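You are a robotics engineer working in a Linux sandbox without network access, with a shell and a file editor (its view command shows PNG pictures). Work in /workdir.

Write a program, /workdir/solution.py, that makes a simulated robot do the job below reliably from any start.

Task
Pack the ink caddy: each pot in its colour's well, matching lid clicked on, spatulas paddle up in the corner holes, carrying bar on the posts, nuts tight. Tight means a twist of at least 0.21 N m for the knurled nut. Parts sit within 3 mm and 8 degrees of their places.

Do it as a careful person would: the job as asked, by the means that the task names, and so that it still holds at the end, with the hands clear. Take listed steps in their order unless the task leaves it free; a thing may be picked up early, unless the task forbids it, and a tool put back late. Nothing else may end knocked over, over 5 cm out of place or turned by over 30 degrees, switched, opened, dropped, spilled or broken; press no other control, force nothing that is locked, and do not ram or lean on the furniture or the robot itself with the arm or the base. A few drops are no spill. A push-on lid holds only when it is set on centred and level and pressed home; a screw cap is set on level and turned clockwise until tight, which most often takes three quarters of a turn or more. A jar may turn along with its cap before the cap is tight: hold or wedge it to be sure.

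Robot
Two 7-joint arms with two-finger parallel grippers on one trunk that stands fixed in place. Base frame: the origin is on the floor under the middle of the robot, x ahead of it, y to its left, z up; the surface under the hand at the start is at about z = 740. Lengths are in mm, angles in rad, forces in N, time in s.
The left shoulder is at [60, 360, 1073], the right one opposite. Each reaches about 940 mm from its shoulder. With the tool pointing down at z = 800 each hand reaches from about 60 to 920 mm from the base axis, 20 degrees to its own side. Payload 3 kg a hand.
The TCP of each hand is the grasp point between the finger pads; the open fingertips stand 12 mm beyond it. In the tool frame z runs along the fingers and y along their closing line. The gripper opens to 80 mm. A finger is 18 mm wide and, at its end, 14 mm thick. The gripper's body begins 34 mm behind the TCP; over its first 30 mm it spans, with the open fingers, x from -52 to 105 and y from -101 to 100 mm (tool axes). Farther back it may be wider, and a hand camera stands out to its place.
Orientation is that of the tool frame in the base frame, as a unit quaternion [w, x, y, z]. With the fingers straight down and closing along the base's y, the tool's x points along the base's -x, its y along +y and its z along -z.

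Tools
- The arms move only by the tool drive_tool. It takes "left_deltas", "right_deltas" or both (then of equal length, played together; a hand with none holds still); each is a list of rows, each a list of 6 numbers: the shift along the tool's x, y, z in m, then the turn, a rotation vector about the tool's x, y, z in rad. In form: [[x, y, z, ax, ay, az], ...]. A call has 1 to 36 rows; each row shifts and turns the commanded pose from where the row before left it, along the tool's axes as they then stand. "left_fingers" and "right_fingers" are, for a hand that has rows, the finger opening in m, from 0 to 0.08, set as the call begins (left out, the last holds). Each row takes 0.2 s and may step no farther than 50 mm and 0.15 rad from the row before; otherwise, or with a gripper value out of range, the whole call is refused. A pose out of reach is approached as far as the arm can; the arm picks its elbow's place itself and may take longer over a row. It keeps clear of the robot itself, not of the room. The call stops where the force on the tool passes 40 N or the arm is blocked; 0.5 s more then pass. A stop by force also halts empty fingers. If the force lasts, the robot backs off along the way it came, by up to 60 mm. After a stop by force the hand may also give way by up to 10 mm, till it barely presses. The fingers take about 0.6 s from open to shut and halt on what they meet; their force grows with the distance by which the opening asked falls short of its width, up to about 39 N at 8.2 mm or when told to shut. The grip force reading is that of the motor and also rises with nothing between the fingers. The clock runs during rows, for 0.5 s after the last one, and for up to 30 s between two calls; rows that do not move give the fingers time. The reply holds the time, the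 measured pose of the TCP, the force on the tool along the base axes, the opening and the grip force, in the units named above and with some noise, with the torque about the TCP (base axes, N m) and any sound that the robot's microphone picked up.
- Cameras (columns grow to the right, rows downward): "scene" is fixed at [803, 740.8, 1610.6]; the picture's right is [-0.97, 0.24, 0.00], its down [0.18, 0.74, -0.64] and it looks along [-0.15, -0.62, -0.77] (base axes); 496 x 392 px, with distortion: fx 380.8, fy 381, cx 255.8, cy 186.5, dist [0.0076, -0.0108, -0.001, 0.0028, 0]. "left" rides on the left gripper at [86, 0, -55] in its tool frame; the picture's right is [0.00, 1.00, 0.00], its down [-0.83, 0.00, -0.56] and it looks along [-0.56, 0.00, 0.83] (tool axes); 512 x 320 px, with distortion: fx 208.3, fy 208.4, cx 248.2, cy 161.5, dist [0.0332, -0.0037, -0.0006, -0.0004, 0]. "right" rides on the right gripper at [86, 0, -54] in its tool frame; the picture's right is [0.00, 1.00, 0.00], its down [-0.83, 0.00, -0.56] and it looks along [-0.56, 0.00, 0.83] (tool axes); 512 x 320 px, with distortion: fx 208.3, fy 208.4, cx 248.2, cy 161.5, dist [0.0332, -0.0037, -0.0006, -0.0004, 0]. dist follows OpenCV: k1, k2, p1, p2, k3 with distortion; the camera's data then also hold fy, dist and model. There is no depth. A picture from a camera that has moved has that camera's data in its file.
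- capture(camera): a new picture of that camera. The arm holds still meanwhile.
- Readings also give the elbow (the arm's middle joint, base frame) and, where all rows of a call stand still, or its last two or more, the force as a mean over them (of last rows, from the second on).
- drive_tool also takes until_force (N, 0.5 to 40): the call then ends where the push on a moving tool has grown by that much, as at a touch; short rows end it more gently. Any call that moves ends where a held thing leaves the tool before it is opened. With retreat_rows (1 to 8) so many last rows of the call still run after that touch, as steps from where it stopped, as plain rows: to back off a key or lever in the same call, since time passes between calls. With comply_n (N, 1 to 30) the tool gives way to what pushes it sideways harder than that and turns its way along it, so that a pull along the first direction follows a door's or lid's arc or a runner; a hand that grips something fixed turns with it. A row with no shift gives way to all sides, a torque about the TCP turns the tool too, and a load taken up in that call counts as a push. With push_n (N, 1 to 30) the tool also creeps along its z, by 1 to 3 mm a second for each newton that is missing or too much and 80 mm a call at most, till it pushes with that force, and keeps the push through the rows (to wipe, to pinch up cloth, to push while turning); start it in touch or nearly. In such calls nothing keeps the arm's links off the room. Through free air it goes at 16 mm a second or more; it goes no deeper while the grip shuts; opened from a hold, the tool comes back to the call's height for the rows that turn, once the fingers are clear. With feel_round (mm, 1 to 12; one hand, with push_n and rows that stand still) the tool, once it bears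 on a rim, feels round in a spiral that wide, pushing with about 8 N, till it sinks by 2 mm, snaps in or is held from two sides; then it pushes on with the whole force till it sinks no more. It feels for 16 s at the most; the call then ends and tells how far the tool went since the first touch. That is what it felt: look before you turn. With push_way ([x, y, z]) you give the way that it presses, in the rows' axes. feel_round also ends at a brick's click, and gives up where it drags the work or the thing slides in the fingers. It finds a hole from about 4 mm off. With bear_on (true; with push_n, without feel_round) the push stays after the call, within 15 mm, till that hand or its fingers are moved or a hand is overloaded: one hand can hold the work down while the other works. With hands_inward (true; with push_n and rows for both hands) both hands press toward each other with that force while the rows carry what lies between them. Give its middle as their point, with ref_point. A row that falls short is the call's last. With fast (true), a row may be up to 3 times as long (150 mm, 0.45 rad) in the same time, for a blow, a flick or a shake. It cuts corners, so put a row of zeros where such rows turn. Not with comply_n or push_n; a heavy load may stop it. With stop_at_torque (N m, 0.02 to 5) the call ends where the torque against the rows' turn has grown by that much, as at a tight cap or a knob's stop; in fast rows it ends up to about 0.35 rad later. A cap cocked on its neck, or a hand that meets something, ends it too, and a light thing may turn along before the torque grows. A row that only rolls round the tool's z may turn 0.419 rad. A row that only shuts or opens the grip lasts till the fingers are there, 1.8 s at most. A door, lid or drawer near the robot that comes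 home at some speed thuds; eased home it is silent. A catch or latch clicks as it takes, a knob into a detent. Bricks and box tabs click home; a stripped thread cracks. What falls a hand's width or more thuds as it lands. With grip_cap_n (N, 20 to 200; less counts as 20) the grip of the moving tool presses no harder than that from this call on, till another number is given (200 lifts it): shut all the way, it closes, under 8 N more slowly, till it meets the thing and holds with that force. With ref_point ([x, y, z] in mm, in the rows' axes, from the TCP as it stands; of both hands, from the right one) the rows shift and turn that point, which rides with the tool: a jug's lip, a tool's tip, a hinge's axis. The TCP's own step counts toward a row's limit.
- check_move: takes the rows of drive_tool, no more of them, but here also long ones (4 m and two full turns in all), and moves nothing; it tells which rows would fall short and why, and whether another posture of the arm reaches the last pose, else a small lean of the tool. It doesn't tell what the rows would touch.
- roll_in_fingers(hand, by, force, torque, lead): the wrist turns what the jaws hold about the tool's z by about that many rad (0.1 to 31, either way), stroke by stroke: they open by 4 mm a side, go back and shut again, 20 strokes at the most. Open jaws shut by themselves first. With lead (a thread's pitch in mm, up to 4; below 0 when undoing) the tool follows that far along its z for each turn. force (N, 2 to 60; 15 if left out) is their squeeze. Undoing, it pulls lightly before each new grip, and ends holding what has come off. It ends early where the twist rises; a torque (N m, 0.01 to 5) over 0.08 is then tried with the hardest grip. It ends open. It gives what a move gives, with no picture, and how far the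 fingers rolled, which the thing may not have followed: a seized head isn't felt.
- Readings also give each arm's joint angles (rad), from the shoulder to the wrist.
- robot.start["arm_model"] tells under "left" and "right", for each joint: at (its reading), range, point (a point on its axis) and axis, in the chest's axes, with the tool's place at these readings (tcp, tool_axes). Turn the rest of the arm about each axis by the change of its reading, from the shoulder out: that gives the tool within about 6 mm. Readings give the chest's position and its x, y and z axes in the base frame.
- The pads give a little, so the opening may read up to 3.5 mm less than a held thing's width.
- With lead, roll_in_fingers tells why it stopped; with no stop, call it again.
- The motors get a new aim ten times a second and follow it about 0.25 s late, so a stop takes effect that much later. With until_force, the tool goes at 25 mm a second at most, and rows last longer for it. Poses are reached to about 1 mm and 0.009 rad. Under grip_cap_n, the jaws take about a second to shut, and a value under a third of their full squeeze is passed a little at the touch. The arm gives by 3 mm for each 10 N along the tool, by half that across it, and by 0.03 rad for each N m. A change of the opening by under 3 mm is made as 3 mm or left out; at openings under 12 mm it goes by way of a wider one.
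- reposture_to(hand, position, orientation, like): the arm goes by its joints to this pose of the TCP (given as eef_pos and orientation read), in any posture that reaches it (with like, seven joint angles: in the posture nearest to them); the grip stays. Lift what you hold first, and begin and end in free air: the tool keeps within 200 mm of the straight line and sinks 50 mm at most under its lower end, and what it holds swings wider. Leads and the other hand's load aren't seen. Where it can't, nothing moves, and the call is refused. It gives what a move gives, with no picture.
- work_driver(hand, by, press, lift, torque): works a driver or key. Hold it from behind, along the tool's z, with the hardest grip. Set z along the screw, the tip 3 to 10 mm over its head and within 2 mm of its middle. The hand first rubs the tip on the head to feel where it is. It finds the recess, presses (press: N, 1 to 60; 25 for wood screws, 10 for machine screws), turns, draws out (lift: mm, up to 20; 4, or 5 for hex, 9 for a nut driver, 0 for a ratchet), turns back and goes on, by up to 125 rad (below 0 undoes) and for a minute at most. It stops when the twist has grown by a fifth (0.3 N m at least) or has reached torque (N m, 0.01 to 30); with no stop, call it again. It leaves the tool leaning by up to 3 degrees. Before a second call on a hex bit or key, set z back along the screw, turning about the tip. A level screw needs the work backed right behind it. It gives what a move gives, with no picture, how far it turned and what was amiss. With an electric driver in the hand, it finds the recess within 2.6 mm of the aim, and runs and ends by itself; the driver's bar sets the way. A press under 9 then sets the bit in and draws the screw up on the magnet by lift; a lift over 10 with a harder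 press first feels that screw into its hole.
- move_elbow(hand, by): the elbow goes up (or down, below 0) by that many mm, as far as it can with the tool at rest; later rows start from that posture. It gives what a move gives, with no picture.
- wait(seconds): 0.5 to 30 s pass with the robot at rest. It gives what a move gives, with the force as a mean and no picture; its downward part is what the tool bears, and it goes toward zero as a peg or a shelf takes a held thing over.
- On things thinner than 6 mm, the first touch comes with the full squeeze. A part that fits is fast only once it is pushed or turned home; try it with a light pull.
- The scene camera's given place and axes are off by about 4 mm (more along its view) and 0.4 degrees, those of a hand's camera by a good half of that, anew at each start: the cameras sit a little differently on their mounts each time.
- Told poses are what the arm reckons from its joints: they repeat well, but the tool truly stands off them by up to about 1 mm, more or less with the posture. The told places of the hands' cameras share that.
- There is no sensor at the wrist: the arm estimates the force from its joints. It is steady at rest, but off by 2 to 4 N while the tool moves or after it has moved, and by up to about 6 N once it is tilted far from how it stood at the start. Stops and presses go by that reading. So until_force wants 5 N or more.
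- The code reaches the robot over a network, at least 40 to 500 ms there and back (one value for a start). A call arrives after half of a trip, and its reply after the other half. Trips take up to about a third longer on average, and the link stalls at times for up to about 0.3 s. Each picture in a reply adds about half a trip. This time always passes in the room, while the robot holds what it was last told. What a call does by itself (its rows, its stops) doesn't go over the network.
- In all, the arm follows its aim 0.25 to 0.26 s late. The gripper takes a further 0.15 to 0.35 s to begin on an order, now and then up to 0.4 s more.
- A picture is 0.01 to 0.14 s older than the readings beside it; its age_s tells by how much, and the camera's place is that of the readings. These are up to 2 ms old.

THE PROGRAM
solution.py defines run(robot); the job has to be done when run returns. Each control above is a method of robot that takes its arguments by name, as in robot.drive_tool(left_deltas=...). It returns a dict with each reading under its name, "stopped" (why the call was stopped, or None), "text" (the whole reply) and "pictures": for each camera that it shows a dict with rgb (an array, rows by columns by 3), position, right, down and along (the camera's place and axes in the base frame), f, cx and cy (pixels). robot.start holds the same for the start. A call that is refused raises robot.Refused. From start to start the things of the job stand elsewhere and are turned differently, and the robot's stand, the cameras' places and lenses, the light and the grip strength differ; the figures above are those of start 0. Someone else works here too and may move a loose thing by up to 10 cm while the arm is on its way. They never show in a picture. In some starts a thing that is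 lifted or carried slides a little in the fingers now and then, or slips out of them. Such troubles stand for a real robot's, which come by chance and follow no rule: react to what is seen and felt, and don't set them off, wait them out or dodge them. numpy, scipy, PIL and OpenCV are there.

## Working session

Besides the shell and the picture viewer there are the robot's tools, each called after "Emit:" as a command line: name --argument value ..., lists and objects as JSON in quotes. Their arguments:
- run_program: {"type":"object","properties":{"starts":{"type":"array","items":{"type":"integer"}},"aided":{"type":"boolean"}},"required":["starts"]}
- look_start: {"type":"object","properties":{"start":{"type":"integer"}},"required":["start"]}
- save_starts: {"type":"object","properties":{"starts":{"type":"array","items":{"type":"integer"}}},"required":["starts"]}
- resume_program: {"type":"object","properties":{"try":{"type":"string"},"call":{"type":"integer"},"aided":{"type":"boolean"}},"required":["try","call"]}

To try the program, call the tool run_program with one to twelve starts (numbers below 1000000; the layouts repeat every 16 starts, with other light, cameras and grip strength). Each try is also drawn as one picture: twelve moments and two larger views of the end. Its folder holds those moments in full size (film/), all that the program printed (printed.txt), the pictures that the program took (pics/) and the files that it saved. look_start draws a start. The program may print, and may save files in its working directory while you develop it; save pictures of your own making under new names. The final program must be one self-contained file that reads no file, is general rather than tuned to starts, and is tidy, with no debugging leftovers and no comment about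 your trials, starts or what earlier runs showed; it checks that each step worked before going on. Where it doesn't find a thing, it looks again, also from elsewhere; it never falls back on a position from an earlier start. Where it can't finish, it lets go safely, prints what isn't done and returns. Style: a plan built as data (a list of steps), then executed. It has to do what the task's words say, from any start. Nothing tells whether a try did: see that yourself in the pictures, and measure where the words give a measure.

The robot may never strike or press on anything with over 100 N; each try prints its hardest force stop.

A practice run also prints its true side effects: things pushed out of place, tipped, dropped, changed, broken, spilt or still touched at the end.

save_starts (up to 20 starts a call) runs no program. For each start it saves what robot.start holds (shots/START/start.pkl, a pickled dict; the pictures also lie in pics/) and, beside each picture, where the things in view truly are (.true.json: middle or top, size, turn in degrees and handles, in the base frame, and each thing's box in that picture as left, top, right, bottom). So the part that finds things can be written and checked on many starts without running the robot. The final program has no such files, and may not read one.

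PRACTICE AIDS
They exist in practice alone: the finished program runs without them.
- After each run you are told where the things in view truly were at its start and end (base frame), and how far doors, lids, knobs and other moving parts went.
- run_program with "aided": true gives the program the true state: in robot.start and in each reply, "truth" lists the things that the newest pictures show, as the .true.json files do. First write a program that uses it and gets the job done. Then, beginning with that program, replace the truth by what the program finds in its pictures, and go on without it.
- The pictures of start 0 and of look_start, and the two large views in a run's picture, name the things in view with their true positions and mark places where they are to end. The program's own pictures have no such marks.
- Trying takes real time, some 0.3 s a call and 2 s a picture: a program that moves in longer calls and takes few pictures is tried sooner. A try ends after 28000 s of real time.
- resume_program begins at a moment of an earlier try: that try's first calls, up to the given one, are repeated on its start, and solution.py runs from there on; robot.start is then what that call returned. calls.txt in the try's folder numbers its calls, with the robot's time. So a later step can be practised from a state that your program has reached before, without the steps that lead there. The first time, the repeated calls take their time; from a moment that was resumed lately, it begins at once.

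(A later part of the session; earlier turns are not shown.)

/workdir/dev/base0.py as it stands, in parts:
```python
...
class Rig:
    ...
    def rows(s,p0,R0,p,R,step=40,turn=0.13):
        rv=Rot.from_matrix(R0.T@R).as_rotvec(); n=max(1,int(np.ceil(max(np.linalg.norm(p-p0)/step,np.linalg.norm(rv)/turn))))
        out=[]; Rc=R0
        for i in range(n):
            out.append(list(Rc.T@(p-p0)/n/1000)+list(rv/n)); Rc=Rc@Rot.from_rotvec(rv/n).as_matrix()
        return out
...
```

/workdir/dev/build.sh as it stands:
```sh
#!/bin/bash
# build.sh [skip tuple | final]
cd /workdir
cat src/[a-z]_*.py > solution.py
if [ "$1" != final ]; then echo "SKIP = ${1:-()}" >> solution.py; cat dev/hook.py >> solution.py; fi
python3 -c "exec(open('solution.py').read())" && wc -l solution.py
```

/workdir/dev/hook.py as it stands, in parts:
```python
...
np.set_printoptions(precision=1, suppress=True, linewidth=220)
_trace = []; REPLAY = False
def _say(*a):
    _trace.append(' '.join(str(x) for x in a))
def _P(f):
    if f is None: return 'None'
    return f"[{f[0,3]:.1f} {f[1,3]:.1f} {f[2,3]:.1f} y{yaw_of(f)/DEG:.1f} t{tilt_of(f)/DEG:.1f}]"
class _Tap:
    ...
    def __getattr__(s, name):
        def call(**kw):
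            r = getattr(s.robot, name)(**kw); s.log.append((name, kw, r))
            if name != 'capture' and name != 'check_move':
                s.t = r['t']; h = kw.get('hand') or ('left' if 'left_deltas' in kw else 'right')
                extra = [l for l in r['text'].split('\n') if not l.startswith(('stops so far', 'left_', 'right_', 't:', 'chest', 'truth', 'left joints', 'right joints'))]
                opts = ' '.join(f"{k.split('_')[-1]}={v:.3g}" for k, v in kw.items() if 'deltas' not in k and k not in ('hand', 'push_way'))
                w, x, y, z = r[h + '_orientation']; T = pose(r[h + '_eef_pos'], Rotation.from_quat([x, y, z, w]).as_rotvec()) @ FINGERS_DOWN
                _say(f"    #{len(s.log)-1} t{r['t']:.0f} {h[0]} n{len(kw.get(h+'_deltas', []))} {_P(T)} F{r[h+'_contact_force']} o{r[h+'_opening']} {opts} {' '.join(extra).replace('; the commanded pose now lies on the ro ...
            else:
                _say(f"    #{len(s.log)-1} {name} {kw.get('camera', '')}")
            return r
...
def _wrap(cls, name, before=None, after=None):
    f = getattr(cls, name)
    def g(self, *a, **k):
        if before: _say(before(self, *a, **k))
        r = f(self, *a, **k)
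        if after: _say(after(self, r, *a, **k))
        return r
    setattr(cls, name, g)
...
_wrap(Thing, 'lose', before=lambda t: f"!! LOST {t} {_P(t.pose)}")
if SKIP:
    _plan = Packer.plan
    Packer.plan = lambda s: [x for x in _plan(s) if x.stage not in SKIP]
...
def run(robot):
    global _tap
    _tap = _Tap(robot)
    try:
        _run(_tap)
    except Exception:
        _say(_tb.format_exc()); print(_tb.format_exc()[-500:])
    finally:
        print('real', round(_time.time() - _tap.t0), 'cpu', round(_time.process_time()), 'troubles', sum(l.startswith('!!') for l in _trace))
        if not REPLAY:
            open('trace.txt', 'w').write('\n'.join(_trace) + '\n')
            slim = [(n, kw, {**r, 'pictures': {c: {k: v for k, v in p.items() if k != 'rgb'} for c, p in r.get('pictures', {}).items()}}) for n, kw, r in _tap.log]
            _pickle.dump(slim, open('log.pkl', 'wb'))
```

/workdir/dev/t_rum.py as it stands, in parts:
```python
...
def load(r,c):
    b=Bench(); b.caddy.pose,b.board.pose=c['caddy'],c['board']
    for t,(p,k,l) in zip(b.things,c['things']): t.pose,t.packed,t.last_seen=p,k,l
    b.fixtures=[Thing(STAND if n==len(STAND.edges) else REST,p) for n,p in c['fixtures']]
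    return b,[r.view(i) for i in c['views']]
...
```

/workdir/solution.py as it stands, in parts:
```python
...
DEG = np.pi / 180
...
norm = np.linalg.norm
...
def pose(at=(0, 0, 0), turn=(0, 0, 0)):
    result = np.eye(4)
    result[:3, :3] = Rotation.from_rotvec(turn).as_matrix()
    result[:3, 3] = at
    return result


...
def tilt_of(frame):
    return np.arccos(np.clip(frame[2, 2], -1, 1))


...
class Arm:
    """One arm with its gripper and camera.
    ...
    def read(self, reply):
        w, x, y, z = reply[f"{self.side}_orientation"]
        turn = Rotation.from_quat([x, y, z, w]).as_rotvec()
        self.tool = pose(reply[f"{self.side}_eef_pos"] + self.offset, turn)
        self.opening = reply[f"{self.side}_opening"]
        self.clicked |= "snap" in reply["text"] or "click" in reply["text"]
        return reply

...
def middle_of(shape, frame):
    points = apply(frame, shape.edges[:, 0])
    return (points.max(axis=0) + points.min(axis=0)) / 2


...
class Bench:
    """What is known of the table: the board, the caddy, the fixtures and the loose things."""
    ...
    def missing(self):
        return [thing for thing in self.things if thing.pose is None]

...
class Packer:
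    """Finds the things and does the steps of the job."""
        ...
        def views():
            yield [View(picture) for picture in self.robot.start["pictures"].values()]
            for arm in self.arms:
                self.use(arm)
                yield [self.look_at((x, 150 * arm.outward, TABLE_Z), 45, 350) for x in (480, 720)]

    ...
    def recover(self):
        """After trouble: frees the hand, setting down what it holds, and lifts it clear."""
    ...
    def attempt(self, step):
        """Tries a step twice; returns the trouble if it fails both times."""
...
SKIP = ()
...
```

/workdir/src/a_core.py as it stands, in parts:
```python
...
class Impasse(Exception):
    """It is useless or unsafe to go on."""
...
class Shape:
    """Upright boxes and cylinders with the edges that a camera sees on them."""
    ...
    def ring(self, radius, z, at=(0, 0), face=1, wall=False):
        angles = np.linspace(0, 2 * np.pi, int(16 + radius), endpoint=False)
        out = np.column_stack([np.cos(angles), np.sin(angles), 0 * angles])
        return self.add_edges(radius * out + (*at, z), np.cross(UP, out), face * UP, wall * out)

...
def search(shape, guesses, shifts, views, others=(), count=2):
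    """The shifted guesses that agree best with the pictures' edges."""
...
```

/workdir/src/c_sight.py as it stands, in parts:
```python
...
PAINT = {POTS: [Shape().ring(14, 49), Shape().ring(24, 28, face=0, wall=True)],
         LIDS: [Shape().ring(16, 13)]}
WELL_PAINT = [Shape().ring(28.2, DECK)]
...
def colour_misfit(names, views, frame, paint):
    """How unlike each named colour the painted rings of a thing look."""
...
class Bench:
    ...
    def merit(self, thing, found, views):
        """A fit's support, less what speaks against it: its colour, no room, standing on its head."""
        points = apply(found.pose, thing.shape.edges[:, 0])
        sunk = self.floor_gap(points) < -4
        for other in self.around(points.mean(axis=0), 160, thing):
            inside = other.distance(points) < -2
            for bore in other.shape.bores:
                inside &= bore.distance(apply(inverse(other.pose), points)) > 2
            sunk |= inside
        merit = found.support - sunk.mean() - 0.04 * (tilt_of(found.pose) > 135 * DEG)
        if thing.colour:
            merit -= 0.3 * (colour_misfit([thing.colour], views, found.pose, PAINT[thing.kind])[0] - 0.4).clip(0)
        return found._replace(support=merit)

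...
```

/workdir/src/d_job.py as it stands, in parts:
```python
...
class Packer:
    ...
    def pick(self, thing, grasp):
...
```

```bash
cd /workdir && python3 - <<'E'
h=open('dev/hook.py').read()
h=h.replace('''            r = getattr(s.robot, name)(**kw); s.log.append((name, kw, r))
''','''            if name == 'drive_tool' and _armed[0] and 'until_force' not in kw:
                _armed[0] = False; h = 'left' if 'left_deltas' in kw else 'right'; rows = kw[h + '_deltas']; k = _rng.randint(min(1, len(rows) - 1), max(2, len(rows) - 1))
                if k: r = call(**{h + '_deltas': rows[:k]})
                if k and r['stopped']: return r
                r = call(**{h + '_deltas': (rows[k:k + 3] + [[0.] * 6])[:3], h + '_fingers': (_armed[1] + 4) / 1000})
                _say('!! INDUCED DROP'); return {**r, 'stopped': 'the held thing left the tool', 'text': 'the held thing left the tool'}
            r = getattr(s.robot, name)(**kw); s.log.append((name, kw, r))
''')
h=h.replace('''_trace = []; REPLAY = False
''','''_trace = []; REPLAY = False; _armed = [False, 0]; _cases = []; _dropped = set()
''')
h=h.replace('''if SKIP:
''','''_look = Arm.look
def _look2(s):
    v = _look(s); v.i = len(_tap.log) - 1; return v
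Arm.look = _look2
_rum = Bench.rummage
def _rummage(b, t, views, at):
    r = _rum(b, t, views, at); m = middle_of(t.shape, r[0].pose)
    if not _cases or _cases[-1]['call'] != views[0].i:
        _cases.append(dict(call=views[0].i, at=at, views=[v.i for v in views], things=[(t.pose, t.packed, t.last_seen) for t in b.things], caddy=b.caddy.pose, board=b.board.pose, fixtures=[(len(f.shape.edges), f.pose) for f in b.fixtures]))
    _say(f"  rummage {t} #{views[0].i} at {at[:2]} mid {m} t{tilt_of(r[0].pose)/DEG:.0f}", *[f"{f.support:.2f}" for f in r[:3]], '| other', *[f"{f.support:.2f}" for f in r if norm(middle_of(t.shape, f.pose) - m) > 15][:1]); return r
Bench.rummage = _rummage
_ref = Bench.refine; _refs = []
def _refine(*a):
    _refs.append(_ref(*a)); return _refs[-1]
Bench.refine = _refine
_wrap(Packer, 'pin_down', before=lambda s, t, f: _refs.clear() or '  pin_down', after=lambda s, r, t, f: f"  pinned {t} {_P(t.pose)} " + ' '.join(f"{x.support:.2f}/t{tilt_of(x.pose)/DEG:.0f}" for x in _refs))
Impasse.__init__ = _init
if DROPS:
    _carry = Packer.carry
    def _carry2(s, goal):
        if id(s.held) not in _dropped and _rng.rand() < DROPS.get(s.held.kind.name, 0):
            _dropped.add(id(s.held)); _armed[:] = True, s.width
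        _carry(s, goal)
    Packer.carry = _carry2
    def _execute(s, steps):
        for step in steps:
            if step.thing in s.bench.things and (not step.place or step.place.on in s.bench.things + [s.bench.caddy]):
                try:
                    if s.attempt(step) and s.attempt(step): _say('!! FAILED', step.thing); print('failed', step.thing)
                except Impasse as e:
                    print(e); s.recover()
                    for t in s.bench.missing(): s.bench.things.remove(t)
    Packer.execute = _execute
if SKIP:
''')
h=h.replace('''    global _tap
    _tap = _Tap(robot)
''','''    global _tap, _rng
    _tap = _Tap(robot); _rng = np.random.RandomState(int(robot.start['pictures']['scene']['rgb'].sum()) % 100000)
''')
h=h.replace('''            _pickle.dump(slim,''','''            _pickle.dump(_cases, open('cases.pkl', 'wb')); _pickle.dump(slim,''')
open('dev/hook.py','w').write(h)
open('dev/build.sh','w').write('''#!/bin/bash
# build.sh [skip tuple | final] [drop chances]
cd /workdir
cat src/[a-z]_*.py > solution.py
if [ "$1" != final ]; then echo "SKIP = ${1:-()}; DROPS = ${2:-None}" >> solution.py; cat dev/hook.py >> solution.py; fi
python3 -c "exec(open('solution.py').read())" && wc -l solution.py
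''')
E
dev/build.sh "()" "{'pot':.35,'lid':.45,'spatula':.5,'carrying bar':.4,'nut':.6}"; python3 -m pyflakes solution.py 2>/dev/null | head; sed -n '/^    def __getattr__/,/^def _wrap/p' solution.py | head -24
cat > dev/smoke.py <<'E'
"""runs solution.py against the survey of a logged run, then an ideal stub, to catch slips of the pen"""
import sys,pickle,glob,os,cv2,numpy as np
run=sys.argv[1]
log=pickle.load(open(f'runs/{run}/log.pkl','rb'))
fs=sorted((int(os.path.basename(f).split('_')[0]),f) for f in glob.glob(f'runs/{run}/pics/*.png'))
files=dict(zip([i for i,l in enumerate(log) if l[0]=='capture'],[f for k,f in fs if k]))
for c,p in log[0][2]['pictures'].items(): p['rgb']=cv2.imread(f'runs/{run}/pics/000_{c}.png')[...,::-1]
G={}; exec(open('solution.py').read(),G); G['REPLAY']=True
Rot=G['Rotation']; pose=G['pose']
class R:
    start=log[0][2]; Refused=KeyboardInterrupt; state=dict(log[0][2]); n=0
    def tool(s,h): w,x,y,z=s.state[h+'_orientation']; return pose(s.state[h+'_eef_pos'],Rot.from_quat([x,y,z,w]).as_rotvec())
    def drive_tool(s,**k):
        h='left' if 'left_deltas' in k else 'right'; T=s.tool(h); s.n+=1
        if s.n>int(sys.argv[2]): raise SystemExit
        for r in k[h+'_deltas']:
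            assert np.linalg.norm(r[:3])<=.05 and np.linalg.norm(r[3:])<=.15,r
            T=T@pose(np.array(r[:3])*1000,r[3:])
        x,y,z,w=Rot.from_matrix(T[:3,:3]).as_quat(); s.state={**s.state,h+'_eef_pos':T[:3,3].tolist(),h+'_orientation':[w,x,y,z],'text':'','stopped':None,'pictures':{}}
        if h+'_fingers' in k: s.state[h+'_opening']=k[h+'_fingers']*1000 or G['_packer'].width
        return s.state
    def capture(s,camera):
        T=s.tool(camera); best=min((i for i in files if log[i][1]['camera']==camera),key=lambda i:np.linalg.norm(np.array(log[i][2]['pictures'][camera]['position'])-(T@[86,0,-55,1])[:3]))
        log[best][2]['pictures'][camera]['rgb']=cv2.imread(files[best])[...,::-1]; return log[best][2]
_i=G['Packer'].__init__
def init(s,r): _i(s,r); G['_packer']=s
G['Packer'].__init__=init
try: G['run'](R())
except SystemExit: pass
print('\n'.join(l[:170] for l in G['_trace'] if not l.startswith('    #'))[-int(sys.argv[3]):])
E
timeout 500 python3 dev/smoke.py 011_start104 75 4500
```

```text
1645 solution.py
    def __getattr__(s, name):
        def call(**kw):
            if name == 'drive_tool' and _armed[0] and 'until_force' not in kw:
                _armed[0] = False; h = 'left' if 'left_deltas' in kw else 'right'; rows = kw[h + '_deltas']; k = _rng.randint(min(1, len(rows) - 1), max(2, len(rows) - 1))
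                if k: r = call(**{h + '_deltas': rows[:k]})
                if k and r['stopped']: return r
                r = call(**{h + '_deltas': (rows[k:k + 3] + [[0.] * 6])[:3], h + '_fingers': (_armed[1] + 4) / 1000})
                _say('!! INDUCED DROP'); return {**r, 'stopped': 'the held thing left the tool', 'text': 'the held thing left the tool'}
            r = getattr(s.robot, name)(**kw); s.log.append((name, kw, r))
            if name != 'capture' and name != 'check_move':
                s.t = r['t']; h = kw.get('hand') or ('left' if 'left_deltas' in kw else 'right')
                extra = [l for l in r['text'].split('\n') if not l.startswith(('stops so far', 'left_', 'right_', 't:', 'chest', 'truth', 'left joints', 'right joints'))]
                opts = ' '.join(f"{k.split('_')[-1]}={v:.3g}" for k, v in kw.items() if 'deltas' not in k and k not in ('hand', 'push_way'))
                w, x, y, z = r[h + '_orientation']; T = pose(r[h + '_eef_pos'], Rotation.from_quat([x, y, z, w]).as_rotvec()) @ FINGERS_DOWN
                _say(f"    #{len(s.log)-1} t{r['t']:.0f} {h[0]} n{len(kw.get(h+'_deltas', []))} {_P(T)} F{r[h+'_contact_force']} o{r[h+'_opening']} {opts} {' '.join(extra).replace('; the commanded pose now lies on the row' + chr(39) + 's line, as far along as the tool got', '')[:260]}")
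            else:
                _say(f"    #{len(s.log)-1} {name} {kw.get('camera', '')}")
            return r
        return call
def _wrap(cls, name, before=None, after=None):
real 134 cpu 134 troubles 7
arrying bar [782.1 59.6 760.0 y-0.0 t0.0] d[-0.4 -1.5 -0. ] s0.80 n124
  pick carrying bar left cost 3.0 (-62, 0, 5.5) (270, 0, 0) [782.2 121.6 774.5 y-90.0 t0.0]
  set_down [326.2 75.2 740.0 y0.1 t0.0]
!! INDUCED DROP
!! TROUBLE the left arm was stopped: the held thing left the tool
  recover
!! LOST carrying bar [764.6 60.2 879.0 y-0.0 t0.0]
== lay_aside carrying bar None
  hunt ['carrying bar']
  rummage carrying bar #43 at [764.6  60.2] mid [645.7 -13.3 837.2] t20 0.29 0.28 0.27 | other 0.28
  rummage carrying bar #49 at [861.2  61.4] mid [749.4  58.5 786.4] t2 0.33 0.30 0.30 | other 0.30
  measure yellow pot [495.9 205.7 752.3 y0.0 t0.0] d[-6.6 -5.   0.1] s0.10 n142
!! LOST yellow pot [502.5 210.7 752.3 y0.0 t0.0]
  rummage yellow pot #55 at [641.2  60.9] mid [695.6  63.4 784.5] t176 0.39 0.39 0.37 | other 0.39
  pin_down
  pinned yellow pot None 0.39/t177 0.40/t27 0.37/t12 0.36/t169
  rummage carrying bar #55 at [641.2  60.9] mid [651.6  -4.3 827.6] t18 0.26 0.24 0.20 | other 0.24
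  measure black pot [614.7 283.3 752.6 y0.0 t0.0] d[-5.3 -2.  -0. ] s0.09 n459
!! LOST black pot [620.0 285.4 752.6 y0.0 t0.0]
  rummage yellow pot #67 at [502.5 210.7] mid [570.1 144.8 799.2] t1 0.75 0.58 0.56 | other 0.50
  pin_down
  pinned yellow pot None 0.36/t2 0.38/t140 0.30/t38 0.27/t30 0.33/t173 0.35/t140
  rummage black pot #67 at [502.5 210.7] mid [570.1 144.8 799.2] t1 0.67 0.58 0.51 | other 0.50
  pin_down
  pinned black pot None 0.17/t0 0.12/t139 -0.03/t168 0.16/t133 0.16/t41
  rummage carrying bar #67 at [502.5 210.7] mid [494.1 244.  794.9] t29 0.40 0.34 0.33 | other 0.34
  measure blue pot [620.6 370.1 752.4 y0.0 t0.0] d[ 0.8 -0.3 -0.1] s0.74 n124
  measure green pot [517.4 301.8 752.5 y0.0 t0.0] d[ 0.2 -0.9 -0. ] s0.28 n410
!! LOST green pot [517.2 302.6 752.6 y0.0 t0.0]
  measure pink pot [553.5 374.0 752.2 y0.0 t0.0] d[-0.  -0.3 -0.2] s0.74 n144
  rummage yellow pot #85 at [420.7 300.4] mid [517.4 302.  778.5] t1 0.29 0.23 0.21 | other 0.23
  rummage green pot #85 at [420.7 300.4] mid [450.4 358.7 768.1] t93 0.16 0.15 0.13 | other 0.15
  rummage black pot #85 at [420.7 300.4] mid [517.4 302.  778.5] t1 0.28 0.21 0.19 | other 0.21
  rummage carrying bar #85 at [420.7 300.4] mid [484.1 292.6 756.1] t1 0.36 0.33 0.27 | other 0.33
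  measure blue pot [620.7 370.1 752.3 y0.0 t0.0] d[ 0.1 -0.  -0.1] s0.40 n257
  measure pink pot [553.5 373.9 751.9 y0.0 t0.0] d[ 0.1 -0.1 -0.2] s0.42 n280
  measure spatula [640.6 456.1 752.1 y-0.0 t0.0] d[ 0.5  1.1 -0. ] s0.54 n98
  measure spatula [565.8 455.3 752.1 y3.8 t0.2] d[ 0.3  0.1 -0.1] s0.63 n98
  rummage yellow pot #91 at [640.7 300.9] mid [620.9 284.4 777.6] t0 0.44 0.31 0.24 | other 0.31
  pin_down
  pinned yellow pot [621.1 284.7 751.6 y0.0 t0.0] 0.45/t1 0.25/t93
  rummage green pot #91 at [640.7 300.9] mid [624.4 210.3 863.3] t48 0.28 0.10 0.04 | other 0.10
  rummage black pot #91 at [640.7 300.9] mid [517.4 302.2 778.7] t1 0.29 0.26 0.23 | other 0.26
  rummage carrying bar #91 at [640.7 300.9] mid [529.9 213.1 822.5] t27 0.24 0.22 0.21 | other 0.22
  measure yellow pot [620.5 284.9 751.5 y0.0 t0.0] d[-0.6  0.2 -0.1] s0.78 n144
  measure blue pot [620.4 370.2 752.2 y0.0 t0.0] d[-0.2  0.1 -0. ] s0.79 n126
  measure pink pot [553.6 374.3 751.9 y0.0 t0.0] d[0.1 0.4 0. ] s0.81 n75
  measure spatula [640.4 455.3 752.1 y-1.3 t0.0] d[-0.1 -0.8 -0. ] s0.64 n115
  measure spatula [565.5 455.6 752.1 y-2.4 t0.2] d[-0.2  0.3 -0. ] s0.57 n84
  rummage green pot #103 at [517.2 302.6] mid [517.3 302.7 779.1] t0 0.77 0.60 0.37 | other 0.21
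  pin_down
  pinned green pot [518.0 301.3 751.5 y0.0 t0.0] 0.68/t0 0.46/t177 0.16/t78 0.20/t77 0.26/t84 0.16/t86
  rummage black pot #103 at [517.2 302.6] mid [505.  288.4 812.3] t28 0.37 0.34 0.32 | other 0.27
  pin_down
  pinned black pot None 0.00/t32 0.04/t15 -0.01/t18 0.03/t168 -0.15/t156
  rummage carrying bar #103 at [517.2 302.6] mid [484.3 347.  757.2] t1 0.46 0.46 0.46 | other 0.46
  pin_down
  pinned carrying bar None 0.37/t2
  measure red pot [764.3 309.6 752.5 y0.0 t0.0] d[-5.7  4.1 -0. ] s0.09 n150
!! LOST red pot [770.0 305.5 752.6 y0.0 t0.0]
  rummage red pot #127 at [860.7 301.4] mid [751.7 228.3 789.8] t124 0.22 0.20 0.18 | other 0.20
  rummage black pot #127 at [860.7 301.4] mid [991.8 383.8 768.6] t89 0.34 0.30 0.29 | other 0.30
  rummage carrying bar #127 at [860.7 301.4] mid [810.  182.5 764.3] t30 0.47 0.38 0.37 | other 0.37
  pin_down
  pinned carrying bar [817.5 173.7 751.8 y179.9 t12.9] 0.45/t25 0.70/t13 0.58/t5 0.48/t31 0.58/t17
```

```bash
cd /workdir && python3 - <<'E'
c=open('src/c_sight.py').read()
c=c.replace("merit -= 0.3 * (colour_misfit([thing.colour], views, found.pose, PAINT[thing.kind])[0] - 0.4).clip(0)","merit -= max(colour_misfit([thing.colour], views, found.pose, PAINT[thing.kind])[0] - 0.45, 0)")
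c=c.replace("LIDS: [Shape().ring(16, 13)]}","LIDS: [Shape().ring(16, 13), Shape().ring(16, 6, face=-1)]}")
open('src/c_sight.py','w').write(c)
E
dev/build.sh "()" "{'pot':.35,'lid':.45,'spatula':.5,'carrying bar':.4,'nut':.6}"; python3 dev/t_rum.py 011_start102:104,131 011_start101 011_start104
```

```text
1645 solution.py
start102 104 black pot 4s d12 [633 241 753.1 t0] 0.69 0.19 0.19 | other 0.13 0.12
start102 131 red pot 3s d4 [702 272 752.4 t0] 0.69 0.21 0.20 | other 0.21 0.20
start101 60 pink pot 3s d46 [530 287 753.2 t1] 0.58 0.54 0.29 | other 0.20 0.20
start104 89 yellow pot 4s d81 [572 144 777.1 t0] 0.73 0.44 0.40 | other 0.32 0.32
```

Emit:
run_program --starts '[111,112,113,114,115,116,117,118,119,120]'

```text
start 111: the program ran to its end; ended at 1964 s after 838 calls; force stops 0; side effects: none; picture: runs/012_start111/film.png
truly, at the start (base frame, mm): red ink pot middle [481.0, 163.0, 777.0], turned -24.0 degrees; yellow ink pot middle [481.0, 280.0, 777.0], turned -34.0 degrees; blue ink pot middle [653.0, 362.0, 777.0], turned -159.0 degrees; green ink pot middle [759.0, 366.0, 777.0], turned 176.0 degrees; black ink pot middle [580.0, 292.0, 777.0], turned 11.0 degrees; pink ink pot middle [531.0, 370.0, 777.0], turned -90.0 degrees; pot spatula middle [566.0, 455.0, 810.0], turned -90.0 degrees; pot spatula middle [641.0, 455.0, 810.0], turned -90.0 degrees; pot spatula middle [566.0, -340.0, 810.0], turned -90.0 degrees; pot spatula middle [641.0, -340.0, 810.0], turned -90.0 degrees; carrying bar middle [783.0, 60.0, 765.0], turned -90.0 degrees; red lid middle [531.0, -253.0, 758.0], turned -90.0 degrees; yellow lid middle [691.0, -166.0, 758.0], turned -8.0 degrees; blue lid middle [748.0, -265.0, 758.0], turned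 103.0 degrees; green lid middle [578.0, -152.0, 758.0], turned 118.0 degrees; black lid middle [608.0, -251.0, 758.0], turned 10.0 degrees
truly, at the end (base frame, mm): red ink pot middle [696.0, 134.0, 783.0], turned 8.0 degrees; yellow ink pot middle [696.0, 60.0, 783.0], turned -33.0 degrees; blue ink pot middle [695.0, -14.0, 783.0], turned 138.0 degrees; green ink pot middle [616.0, 134.0, 783.0], turned 156.0 degrees; black ink pot middle [616.0, 61.0, 783.0], turned 50.0 degrees; pink ink pot middle [615.0, -14.0, 783.0], turned -140.0 degrees; pot spatula middle [589.0, 197.0, 816.0], turned -90.0 degrees; pot spatula middle [773.0, 180.0, 761.0], turned 27.0 degrees; pot spatula middle [544.0, -77.0, 758.0], turned 5.0 degrees; pot spatula middle [642.0, -340.0, 810.0], turned -90.0 degrees; carrying bar middle [367.0, -59.0, 745.0], turned -89.0 degrees; red lid middle [696.0, 134.0, 806.0], turned -100.0 degrees; yellow lid middle [696.0, 60.0, 806.0], turned 43.0 degrees; blue lid middle [695.0, -14.0, 806.0], turned 153.0 degrees; green lid middle [616.0, 134.0, 806.0], turned 163.0 degrees; black lid middle [614.0, -67.0, 782.0], turned 16.0 degrees
the black lid is not found
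failed spatula
failed spatula
failed spatula
failed carrying bar
failed nut
Not done: carrying bar, nut, spatula, spatula, spatula
real 2060 cpu 242 troubles 59

start 112: the program ran to its end; ended at 1999 s after 824 calls; force stops 0; side effects: none; picture: runs/012_start112/film.png
truly, at the start (base frame, mm): red ink pot middle [811.0, 335.0, 777.0], turned -90.0 degrees; yellow ink pot middle [631.0, 335.0, 777.0], turned -90.0 degrees; blue ink pot middle [756.0, 405.0, 777.0], turned -40.0 degrees; green ink pot middle [874.0, 408.0, 777.0], turned -54.0 degrees; black ink pot middle [721.0, 335.0, 777.0], turned -90.0 degrees; pink ink pot middle [616.0, 424.0, 777.0], turned -11.0 degrees; pot spatula middle [666.0, 505.0, 810.0], turned -90.0 degrees; pot spatula middle [741.0, 505.0, 810.0], turned -90.0 degrees; pot spatula middle [666.0, -290.0, 810.0], turned -90.0 degrees; pot spatula middle [741.0, -290.0, 810.0], turned -90.0 degrees; carrying bar middle [883.0, 110.0, 765.0], turned -90.0 degrees; red lid middle [631.0, -203.0, 758.0], turned -90.0 degrees; yellow lid middle [866.0, -203.0, 758.0], turned 85.0 degrees; blue lid middle [594.0, -125.0, 758.0], turned -149.0 degrees; green lid middle [721.0, -115.0, 758.0], turned -90.0 degrees; black lid middle [721.0, -203.0, 758.0], turned -90.0 degrees
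truly, at the end (base frame, mm): 
failed black lid
failed spatula
failed spatula
failed spatula
Not done: black lid, spatula, spatula, spatula
real 2708 cpu 162 troubles 56

start 113: the program ran to its end; ended at 1303 s after 518 calls; force stops 0; side effects: none; picture: runs/012_start113/film.png
truly, at the start (base frame, mm): red ink pot middle [557.0, 210.0, 777.0], turned -78.0 degrees; yellow ink pot middle [581.0, 335.0, 777.0], turned -90.0 degrees; blue ink pot middle [826.0, 401.0, 777.0], turned 105.0 degrees; green ink pot middle [741.0, 416.0, 777.0], turned -5.0 degrees; black ink pot middle [648.0, 314.0, 777.0], turned -2.0 degrees; pink ink pot middle [584.0, 409.0, 777.0], turned 11.0 degrees; pot spatula middle [616.0, 505.0, 810.0], turned -90.0 degrees; pot spatula middle [691.0, 505.0, 810.0], turned -90.0 degrees; pot spatula middle [616.0, -290.0, 810.0], turned -90.0 degrees; pot spatula middle [691.0, -290.0, 810.0], turned -90.0 degrees; carrying bar middle [833.0, 110.0, 765.0], turned -90.0 degrees; red lid middle [558.0, -197.0, 758.0], turned -173.0 degrees; yellow lid middle [761.0, -203.0, 758.0], turned -90.0 degrees; blue lid middle [581.0, -115.0, 758.0], turned -90.0 degrees; green lid middle [671.0, -115.0, 758.0], turned -90.0 degrees; black lid middle [671.0, -203.0, 758.0], turned -90.0 degrees
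truly, at the end (base frame, mm): red ink pot middle [746.0, 183.0, 783.0], turned -78.0 degrees; yellow ink pot middle [747.0, 111.0, 783.0], turned -110.0 degrees; blue ink pot middle [746.0, 37.0, 783.0], turned 75.0 degrees; green ink pot middle [666.0, 184.0, 783.0], turned 5.0 degrees; black ink pot middle [666.0, 111.0, 783.0], turned -21.0 degrees; pink ink pot middle [666.0, 37.0, 783.0], turned -19.0 degrees; pot spatula middle [640.0, 246.0, 816.0], turned -90.0 degrees; pot spatula middle [764.0, 247.0, 816.0], turned -89.0 degrees; pot spatula middle [639.0, -27.0, 816.0], turned -90.0 degrees; pot spatula middle [729.0, -77.0, 775.0], turned -90.0 degrees; carrying bar middle [702.0, 110.0, 849.0], turned -90.0 degrees; red lid middle [746.0, 183.0, 806.0], turned -142.0 degrees; yellow lid middle [747.0, 111.0, 806.0], turned -81.0 degrees; blue lid middle [746.0, 37.0, 806.0], turned -100.0 degrees; green lid middle [666.0, 184.0, 806.0], turned -100.0 degrees; black lid middle [666.0, 111.0, 806.0], turned -71.0 degrees
failed spatula
Not done: spatula
real 1735 cpu 94 troubles 22

start 114: the program ran to its end; ended at 2041 s after 809 calls; force stops 0; side effects: none; picture: runs/012_start114/film.png
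truly, at the start (base frame, mm): red ink pot middle [811.0, 285.0, 777.0], turned -90.0 degrees; yellow ink pot middle [603.0, 226.0, 777.0], turned 162.0 degrees; blue ink pot middle [699.0, 360.0, 777.0], turned -91.0 degrees; green ink pot middle [811.0, 370.0, 777.0], turned -90.0 degrees; black ink pot middle [721.0, 285.0, 777.0], turned -90.0 degrees; pink ink pot middle [594.0, 293.0, 777.0], turned -92.0 degrees; pot spatula middle [666.0, 455.0, 810.0], turned -90.0 degrees; pot spatula middle [741.0, 455.0, 810.0], turned -90.0 degrees; pot spatula middle [666.0, -340.0, 810.0], turned -90.0 degrees; pot spatula middle [741.0, -340.0, 810.0], turned -90.0 degrees; carrying bar middle [883.0, 60.0, 765.0], turned -90.0 degrees; red lid middle [631.0, -253.0, 758.0], turned -90.0 degrees; yellow lid middle [861.0, -259.0, 758.0], turned 4.0 degrees; blue lid middle [649.0, -171.0, 758.0], turned 100.0 degrees; green lid middle [721.0, -165.0, 758.0], turned -90.0 degrees; black lid middle [721.0, -253.0, 758.0], turned -90.0 degrees
truly, at the end (base frame, mm): red ink pot middle [795.0, 134.0, 783.0], turned -99.0 degrees; yellow ink pot middle [795.0, 60.0, 783.0], turned 154.0 degrees; blue ink pot middle [794.0, -13.0, 783.0], turned -165.0 degrees; green ink pot middle [714.0, 133.0, 783.0], turned -110.0 degrees; black ink pot middle [714.0, 59.0, 783.0], turned -100.0 degrees; pink ink pot middle [715.0, -12.0, 783.0], turned -102.0 degrees; pot spatula middle [688.0, 195.0, 816.0], turned -90.0 degrees; pot spatula middle [803.0, 298.0, 758.0], turned -157.0 degrees; pot spatula middle [674.0, -109.0, 776.0], turned -84.0 degrees; pot spatula middle [741.0, -340.0, 810.0], turned -89.0 degrees; carrying bar middle [735.0, 63.0, 824.0], turned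 -89.0 degrees; red lid middle [795.0, 134.0, 806.0], turned 1.0 degrees; yellow lid middle [795.0, 60.0, 806.0], turned 121.0 degrees; blue lid middle [794.0, -13.0, 806.0], turned 161.0 degrees; green lid middle [714.0, 133.0, 806.0], turned -70.0 degrees; black lid middle [715.0, -75.0, 782.0], turned 59.0 degrees
failed black lid
failed spatula
failed spatula
failed spatula
the carrying bar is not found
Not done: black lid, spatula, spatula
real 2514 cpu 359 troubles 44

start 115: the program ran to its end; ended at 1576 s after 666 calls; force stops 0; side effects: none; picture: runs/012_start115/film.png
truly, at the start (base frame, mm): red ink pot middle [711.0, 335.0, 777.0], turned -90.0 degrees; yellow ink pot middle [506.0, 244.0, 777.0], turned -166.0 degrees; blue ink pot middle [543.0, 311.0, 777.0], turned -89.0 degrees; green ink pot middle [730.0, 434.0, 777.0], turned 56.0 degrees; black ink pot middle [621.0, 335.0, 777.0], turned -90.0 degrees; pink ink pot middle [556.0, 405.0, 777.0], turned 14.0 degrees; pot spatula middle [566.0, 505.0, 810.0], turned -90.0 degrees; pot spatula middle [641.0, 505.0, 810.0], turned -90.0 degrees; pot spatula middle [566.0, -290.0, 810.0], turned -90.0 degrees; pot spatula middle [641.0, -290.0, 810.0], turned -90.0 degrees; carrying bar middle [783.0, 110.0, 765.0], turned -90.0 degrees; red lid middle [501.0, -210.0, 758.0], turned -122.0 degrees; yellow lid middle [706.0, -187.0, 758.0], turned 6.0 degrees; blue lid middle [484.0, -110.0, 758.0], turned 175.0 degrees; green lid middle [621.0, -115.0, 758.0], turned -90.0 degrees; black lid middle [604.0, -217.0, 758.0], turned -123.0 degrees
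truly, at the end (base frame, mm): red ink pot middle [696.0, 185.0, 783.0], turned -100.0 degrees; yellow ink pot middle [697.0, 111.0, 783.0], turned -177.0 degrees; blue ink pot middle [696.0, 37.0, 783.0], turned -110.0 degrees; green ink pot middle [616.0, 185.0, 783.0], turned 66.0 degrees; black ink pot middle [615.0, 111.0, 783.0], turned -110.0 degrees; pink ink pot middle [616.0, 37.0, 783.0], turned -36.0 degrees; pot spatula middle [589.0, 247.0, 816.0], turned 90.0 degrees; pot spatula middle [714.0, 247.0, 816.0], turned -89.0 degrees; pot spatula middle [589.0, -26.0, 816.0], turned -89.0 degrees; pot spatula middle [713.0, -25.0, 816.0], turned -90.0 degrees; carrying bar middle [652.0, 110.0, 849.0], turned -90.0 degrees; red lid middle [696.0, 185.0, 806.0], turned -74.0 degrees; yellow lid middle [697.0, 111.0, 806.0], turned 25.0 degrees; blue lid middle [696.0, 37.0, 806.0], turned 165.0 degrees; green lid middle [616.0, 185.0, 806.0], turned -71.0 degrees; black lid middle [615.0, 111.0, 806.0], turned -98.0 degrees
failed spatula
failed nut
Not done: nut, spatula
real 1998 cpu 149 troubles 35

start 116: the program ran to its end; ended at 5521 s after 2634 calls; force stops 2, the hardest at 54 N; side effects: none; picture: runs/012_start116/film.png
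truly, at the start (base frame, mm): red ink pot middle [811.0, 335.0, 777.0], turned -90.0 degrees; yellow ink pot middle [631.0, 335.0, 777.0], turned -90.0 degrees; blue ink pot middle [721.0, 420.0, 777.0], turned -90.0 degrees; green ink pot middle [837.0, 408.0, 777.0], turned 120.0 degrees; black ink pot middle [727.0, 344.0, 777.0], turned 92.0 degrees; pink ink pot middle [581.0, 417.0, 777.0], turned 47.0 degrees; pot spatula middle [666.0, 505.0, 810.0], turned -90.0 degrees; pot spatula middle [741.0, 505.0, 810.0], turned -90.0 degrees; pot spatula middle [666.0, -290.0, 810.0], turned -90.0 degrees; pot spatula middle [741.0, -290.0, 810.0], turned -90.0 degrees; carrying bar middle [883.0, 110.0, 765.0], turned -90.0 degrees; red lid middle [631.0, -203.0, 758.0], turned -90.0 degrees; yellow lid middle [867.0, -218.0, 758.0], turned 50.0 degrees; blue lid middle [631.0, -115.0, 758.0], turned -90.0 degrees; green lid middle [721.0, -115.0, 758.0], turned -90.0 degrees; black lid middle [721.0, -203.0, 758.0], turned -90.0 degrees
truly, at the end (base frame, mm): 
failed red pot
failed red lid
failed pink lid
the blue lid is not found
failed spatula
failed spatula
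failed spatula
failed spatula
failed carrying bar
failed nut
failed nut
Not done: red pot, red lid, pink lid, carrying bar, nut, nut, spatula, spatula, spatula, spatula
real 5460 cpu 1196 troubles 90

start 117: the program ran to its end; ended at 1686 s after 800 calls; force stops 0; side effects: none; picture: runs/012_start117/film.png
truly, at the start (base frame, mm): red ink pot middle [712.0, 439.0, 777.0], turned 16.0 degrees; yellow ink pot middle [553.0, 345.0, 777.0], turned -65.0 degrees; blue ink pot middle [621.0, 420.0, 777.0], turned -90.0 degrees; green ink pot middle [779.0, 353.0, 777.0], turned -10.0 degrees; black ink pot middle [621.0, 335.0, 777.0], turned -90.0 degrees; pink ink pot middle [516.0, 242.0, 777.0], turned -4.0 degrees; pot spatula middle [566.0, 505.0, 810.0], turned -90.0 degrees; pot spatula middle [641.0, 505.0, 810.0], turned -90.0 degrees; pot spatula middle [566.0, -290.0, 810.0], turned -90.0 degrees; pot spatula middle [641.0, -290.0, 810.0], turned -90.0 degrees; carrying bar middle [783.0, 110.0, 765.0], turned -90.0 degrees; red lid middle [531.0, -203.0, 758.0], turned -90.0 degrees; yellow lid middle [754.0, -206.0, 758.0], turned -148.0 degrees; blue lid middle [531.0, -115.0, 758.0], turned -90.0 degrees; green lid middle [621.0, -115.0, 758.0], turned -90.0 degrees; black lid middle [621.0, -203.0, 758.0], turned -90.0 degrees
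truly, at the end (base frame, mm): red ink pot middle [695.0, 184.0, 783.0], turned -3.0 degrees; yellow ink pot middle [695.0, 110.0, 783.0], turned -84.0 degrees; blue ink pot middle [695.0, 36.0, 783.0], turned -171.0 degrees; green ink pot middle [616.0, 184.0, 783.0], turned -30.0 degrees; black ink pot middle [615.0, 110.0, 783.0], turned -99.0 degrees; pink ink pot middle [616.0, 38.0, 783.0], turned -24.0 degrees; pot spatula middle [713.0, 247.0, 816.0], turned -90.0 degrees; pot spatula middle [550.0, -119.0, 758.0], turned -160.0 degrees; pot spatula middle [712.0, -26.0, 816.0], turned -90.0 degrees; carrying bar middle [652.0, 110.0, 849.0], turned -90.0 degrees; red lid middle [656.0, 147.0, 782.0], turned -147.0 degrees; yellow lid middle [695.0, 110.0, 806.0], turned -129.0 degrees; blue lid middle [695.0, 36.0, 806.0], turned -91.0 degrees; green lid middle [616.0, 184.0, 806.0], turned -70.0 degrees; black lid middle [615.0, 110.0, 806.0], turned -61.0 degrees; pink lid middle [616.0, 38.0, 806.0], turned -89.0 degrees
the red lid is not found
failed spatula
failed spatula
failed nut
Not done: nut, spatula, spatula
real 1962 cpu 175 troubles 45

start 118: the program ran to its end; ended at 2880 s after 1385 calls; force stops 0; side effects: none; picture: runs/012_start118/film.png
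truly, at the start (base frame, mm): red ink pot middle [698.0, 273.0, 777.0], turned 48.0 degrees; yellow ink pot middle [531.0, 235.0, 777.0], turned -90.0 degrees; blue ink pot middle [510.0, 135.0, 777.0], turned 81.0 degrees; green ink pot middle [614.0, 322.0, 777.0], turned -136.0 degrees; black ink pot middle [621.0, 235.0, 777.0], turned -90.0 degrees; pink ink pot middle [531.0, 320.0, 777.0], turned -90.0 degrees; pot spatula middle [566.0, 405.0, 810.0], turned -90.0 degrees; pot spatula middle [641.0, 405.0, 810.0], turned -90.0 degrees; pot spatula middle [566.0, -390.0, 810.0], turned -90.0 degrees; pot spatula middle [641.0, -390.0, 810.0], turned -90.0 degrees; carrying bar middle [783.0, 10.0, 765.0], turned -90.0 degrees; red lid middle [501.0, -303.0, 758.0], turned -120.0 degrees; yellow lid middle [711.0, -303.0, 758.0], turned -90.0 degrees; blue lid middle [500.0, -197.0, 758.0], turned 101.0 degrees; green lid middle [621.0, -215.0, 758.0], turned -90.0 degrees; black lid middle [595.0, -304.0, 758.0], turned 89.0 degrees
truly, at the end (base frame, mm): red ink pot middle [696.0, 85.0, 783.0], turned 38.0 degrees; yellow ink pot middle [696.0, 10.0, 783.0], turned -105.0 degrees; blue ink pot middle [696.0, -64.0, 783.0], turned 71.0 degrees; green ink pot middle [615.0, 84.0, 783.0], turned -146.0 degrees; black ink pot middle [616.0, 11.0, 783.0], turned -110.0 degrees; pink ink pot middle [615.0, -64.0, 783.0], turned -110.0 degrees; pot spatula middle [566.0, 405.0, 810.0], turned -90.0 degrees; pot spatula middle [641.0, 405.0, 810.0], turned -90.0 degrees; pot spatula middle [574.0, -174.0, 776.0], turned -90.0 degrees; pot spatula middle [713.0, -126.0, 816.0], turned 92.0 degrees; carrying bar middle [311.0, 10.0, 745.0], turned -90.0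 degrees; red lid middle [696.0, 85.0, 806.0], turned -70.0 degrees; yellow lid middle [696.0, 10.0, 806.0], turned -60.0 degrees; blue lid middle [696.0, -64.0, 806.0], turned 100.0 degrees; green lid middle [615.0, 84.0, 806.0], turned -72.0 degrees; black lid middle [616.0, 11.0, 806.0], turned 119.0 degrees
failed spatula
failed spatula
failed spatula
failed carrying bar
failed nut
failed nut
Not done: carrying bar, nut, nut, spatula, spatula, spatula
real 3049 cpu 674 troubles 47

start 119: the program ran to its end; ended at 1465 s after 583 calls; force stops 0; side effects: none; picture: runs/012_start119/film.png
truly, at the start (base frame, mm): red ink pot middle [691.0, 239.0, 777.0], turned 66.0 degrees; yellow ink pot middle [490.0, 230.0, 777.0], turned -114.0 degrees; blue ink pot middle [736.0, 332.0, 777.0], turned 12.0 degrees; green ink pot middle [615.0, 235.0, 777.0], turned -106.0 degrees; black ink pot middle [779.0, 258.0, 777.0], turned -98.0 degrees; pink ink pot middle [639.0, 320.0, 777.0], turned -5.0 degrees; pot spatula middle [566.0, 405.0, 810.0], turned -90.0 degrees; pot spatula middle [641.0, 405.0, 810.0], turned -90.0 degrees; pot spatula middle [566.0, -390.0, 810.0], turned -90.0 degrees; pot spatula middle [641.0, -390.0, 810.0], turned -90.0 degrees; carrying bar middle [783.0, 10.0, 765.0], turned -90.0 degrees; red lid middle [522.0, -277.0, 758.0], turned -171.0 degrees; yellow lid middle [719.0, -305.0, 758.0], turned 86.0 degrees; blue lid middle [487.0, -193.0, 758.0], turned 161.0 degrees; green lid middle [581.0, -201.0, 758.0], turned 89.0 degrees; black lid middle [604.0, -284.0, 758.0], turned 103.0 degrees
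truly, at the end (base frame, mm): red ink pot middle [694.0, 84.0, 783.0], turned 35.0 degrees; yellow ink pot middle [694.0, 10.0, 783.0], turned -127.0 degrees; blue ink pot middle [694.0, -64.0, 783.0], turned -18.0 degrees; green ink pot middle [614.0, 85.0, 783.0], turned -76.0 degrees; black ink pot middle [615.0, 10.0, 783.0], turned -118.0 degrees; pink ink pot middle [615.0, -63.0, 783.0], turned -35.0 degrees; pot spatula middle [594.0, 275.0, 758.0], turned -169.0 degrees; pot spatula middle [712.0, 146.0, 816.0], turned -90.0 degrees; pot spatula middle [587.0, -126.0, 816.0], turned -88.0 degrees; pot spatula middle [711.0, -127.0, 816.0], turned -88.0 degrees; carrying bar middle [649.0, 9.0, 849.0], turned -90.0 degrees; red lid middle [694.0, 84.0, 806.0], turned -141.0 degrees; yellow lid middle [694.0, 10.0, 806.0], turned 109.0 degrees; blue lid middle [694.0, -64.0, 806.0], turned -150.0 degrees; green lid middle [614.0, 85.0, 806.0], turned 128.0 degrees; black lid middle [615.0, 10.0, 806.0], turned 133.0 degrees
failed spatula
Not done: spatula
real 1946 cpu 112 troubles 33

start 120: the program ran to its end; ended at 1788 s after 732 calls; force stops 0; side effects: none; picture: runs/012_start120/film.png
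truly, at the start (base frame, mm): red ink pot middle [771.0, 305.0, 777.0], turned 92.0 degrees; yellow ink pot middle [503.0, 210.0, 777.0], turned 6.0 degrees; blue ink pot middle [621.0, 370.0, 777.0], turned -90.0 degrees; green ink pot middle [518.0, 302.0, 777.0], turned -74.0 degrees; black ink pot middle [621.0, 285.0, 777.0], turned -90.0 degrees; pink ink pot middle [554.0, 374.0, 777.0], turned 83.0 degrees; pot spatula middle [566.0, 455.0, 810.0], turned -90.0 degrees; pot spatula middle [641.0, 455.0, 810.0], turned -90.0 degrees; pot spatula middle [566.0, -340.0, 810.0], turned -90.0 degrees; pot spatula middle [641.0, -340.0, 810.0], turned -90.0 degrees; carrying bar middle [783.0, 60.0, 765.0], turned -90.0 degrees; red lid middle [531.0, -253.0, 758.0], turned -90.0 degrees; yellow lid middle [711.0, -253.0, 758.0], turned -90.0 degrees; blue lid middle [531.0, -165.0, 758.0], turned -90.0 degrees; green lid middle [621.0, -165.0, 758.0], turned -90.0 degrees; black lid middle [621.0, -253.0, 758.0], turned -90.0 degrees
truly, at the end (base frame, mm): red ink pot middle [697.0, 134.0, 783.0], turned 40.0 degrees; yellow ink pot middle [696.0, 61.0, 783.0], turned -25.0 degrees; blue ink pot middle [696.0, -14.0, 783.0], turned -110.0 degrees; green ink pot middle [616.0, 135.0, 783.0], turned -54.0 degrees; black ink pot middle [616.0, 61.0, 783.0], turned -109.0 degrees; pink ink pot middle [616.0, -13.0, 783.0], turned 43.0 degrees; pot spatula middle [600.0, 276.0, 758.0], turned -166.0 degrees; pot spatula middle [778.0, 181.0, 761.0], turned 29.0 degrees; pot spatula middle [585.0, -81.0, 816.0], turned -79.0 degrees; pot spatula middle [713.0, -76.0, 816.0], turned -91.0 degrees; carrying bar middle [651.0, 60.0, 849.0], turned -90.0 degrees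; red lid middle [697.0, 134.0, 806.0], turned -90.0 degrees; yellow lid middle [696.0, 61.0, 806.0], turned -69.0 degrees; blue lid middle [696.0, -14.0, 806.0], turned -73.0 degrees; green lid middle [616.0, 135.0, 806.0], turned -73.0 degrees; black lid middle [616.0, 61.0, 806.0], turned -60.0 degrees
failed spatula
failed spatula
failed nut
Not done: nut, spatula, spatula
real 2028 cpu 168 troubles 36
```

```bash
cd /workdir && cat > dev/drops.py <<'E'
import sys,re
for run in sys.argv[2:]:
    L=open(f'runs/{run}/trace.txt').read().split('\n'); out=None
    def flush(end):
        global out
        if out and re.search(sys.argv[1],out[0]):
            o=[]
            for x in out:
                if o and o[-1].rstrip('*')==x: o[-1]+='*'
                else: o.append(x)
            print(run[9:],' '.join(o)[:330],end)
        out=None
    for n,l in enumerate(L):
        if 'left the tool' in l and 'TROUBLE' in l:
            flush('AGAIN'); name=next(x for x in L[n:] if 'LOST' in x)[8:].split(' [')[0]; out=[f"L{n+1} {name}"+('' if 'INDUCED' in L[n-1] else ' REAL')]; direct=False
        elif out:
            if l.startswith('  rummage'): m=re.search(r'#(\d+).*mid \[(.*)\] t(\d+) (\S+)',l); out.append(f"#{m[1]}:{m[4]}" if sum(x[0]=='#' for x in out)<2 else '.')
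            elif l.startswith('  pinned'): m=re.search(r'(None|\[.*\]) ?(.*)',l); out.append(('PIN '+re.sub(r'\.\d| y\S+','',m[1]) if m[1]!='None' else 'no')+' '+max(m[2].split() or ['-'])[:4])
            elif l.startswith('  pick'): m=re.search(r'cost (\S+).* t(\S+)\]',l); out.append(f"pick(c{float(m[1]):.0f} l{float(m[2]):.0f})")
            elif 'TROUBLE' in l: out.append('!'+re.sub(r'the \w+( lid| pot| bar)? ','',l[11:],1)[:22].replace(' ','_'))
            elif 'FAILED' in l: flush('FAILED')
            elif l.startswith('  set_down'): direct=float(l.split()[3])<200; out.append('>' if direct else 'via')
            elif l.startswith('  confirmed') and (direct or 'bar' in out[0] or 'nut' in out[0] and out[-1]!='via'): flush('OK')
    flush('END')
E
python3 dev/drops.py 'pot|bar' $(ls runs | grep ^012)
```

```text
111 L101 blue pot #57:0.80 PIN [655 363 752 t0] 0.80 #72:0.80 PIN [696 319 751 t0] 0.82 pick(c0 l0) > OK
111 L228 yellow pot #123:0.79 PIN [672 69 776 t0] 0.77 pick(c0 l0) > OK
111 L289 black pot REAL #159:0.77 PIN [611 290 776 t91] 0.75 pick(c24 l39) > AGAIN
111 L330 black pot #183:0.78 PIN [632 285 777 t91] 0.73 pick(c17 l34) > !cannot_be_set_down_as_ via pick(c0 l0) > OK
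111 L423 red pot #234:0.77 PIN [450 153 764 t90] 0.75 pick(c21 l52) > OK
111 L1339 carrying bar !arm_does_not_reach_its** FAILED
112 L102 pink pot #59:0.71 PIN [612 439 752 t0] 0.71 pick(c0 l0) > OK
112 L228 yellow pot #124:0.72 PIN [789 117 772 t40] 0.67 pick(c9 l0) via pick(c0 l0) > OK
112 L316 green pot #175:0.69 PIN [728 190 780 t62] 0.67 pick(c28 l10) via pick(c0 l0) > OK
112 L1284 carrying bar #717:0.72 PIN [487 105 739 t1] 0.74 pick(c5 l2) > OK
113 L72 carrying bar #43:0.67 PIN [313 215 740 t0] 0.63 pick(c0 l0) > OK
113 L249 red pot #136:0.58 PIN [556 208 753 t0] 0.56 pick(c0 l0) > OK
114 L145 blue pot REAL #78:0.81 PIN [698 361 751 t0] 0.80 pick(c6 l16) > OK
114 L243 yellow pot #129:0.75 PIN [758 91 776 t0] 0.75 pick(c0 l0) > OK
114 L1041 carrying bar #607:0.29 #613:0.39 .******* no 0.30 .* no 0.29 .* no 0.28 .* no 0.35 .* no 0.29 .* no 0.27 .* no 0.28 !is_not_found pick(c5 l0) OK
115 L208 red pot #112:0.78 PIN [716 332 751 t0] 0.74 pick(c0 l0) > OK
115 L997 carrying bar #576:0.75 PIN [312 109 739 t1] 0.80 pick(c3 l1) > OK
116 L74 carrying bar #43:0.80 PIN [414 108 739 t0] 0.75 pick(c3 l8) > OK
116 L197 black pot #107:0.35 #113:0.39 PIN [714 35 757 t0] 0.57 .* PIN [712 33 758 t0] 0.46 pick(c16 l0) > OK
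116 L310 red pot #171:0.74 PIN [807 321 776 t91] 0.70 pick(c13 l27) !met_something_above_th pick(c19 l32) !met_something_above_th pick(c17 l32) !met_something_above_th FAILED
117 L127 blue pot #70:0.76 PIN [623 419 752 t0] 0.75 pick(c0 l0) > OK
117 L199 black pot #107:0.73 PIN [620 300 753 t0] 0.72 #122:0.74 PIN [696 335 752 t0] 0.73 pick(c0 l0) > OK
117 L293 yellow pot #159:0.71 PIN [554 343 752 t0] 0.74 pick(c0 l0) > OK
118 L151 yellow pot #84:0.76 PIN [610 125 775 t0] 0.75 pick(c4 l0) > OK
118 L244 red pot #135:0.73 PIN [694 255 750 t0] 0.75 pick(c0 l0) > OK
119 L100 pink pot #57:0.79 PIN [635 319 751 t0] 0.75 pick(c1 l0) > OK
119 L201 black pot #108:0.76 PIN [779 259 751 t0] 0.76 pick(c0 l0) > OK
119 L268 yellow pot #145:0.75 PIN [625 92 774 t49] 0.75 pick(c18 l18) > OK
120 L209 red pot #113:0.43 PIN [714 200 775 t0] 0.46 pick(c0 l0) > OK
120 L768 carrying bar #427:0.63 PIN [328 61 741 t6] 0.60 pick(c0 l1) > OK/workdir/dev/drops.py:20: DeprecationWarning: 'count' is passed as positional argument
  elif 'TROUBLE' in l: out.append('!'+re.sub(r'the \w+( lid| pot| bar)? ','',l[11:],1)[:22].replace(' ','_'))
```

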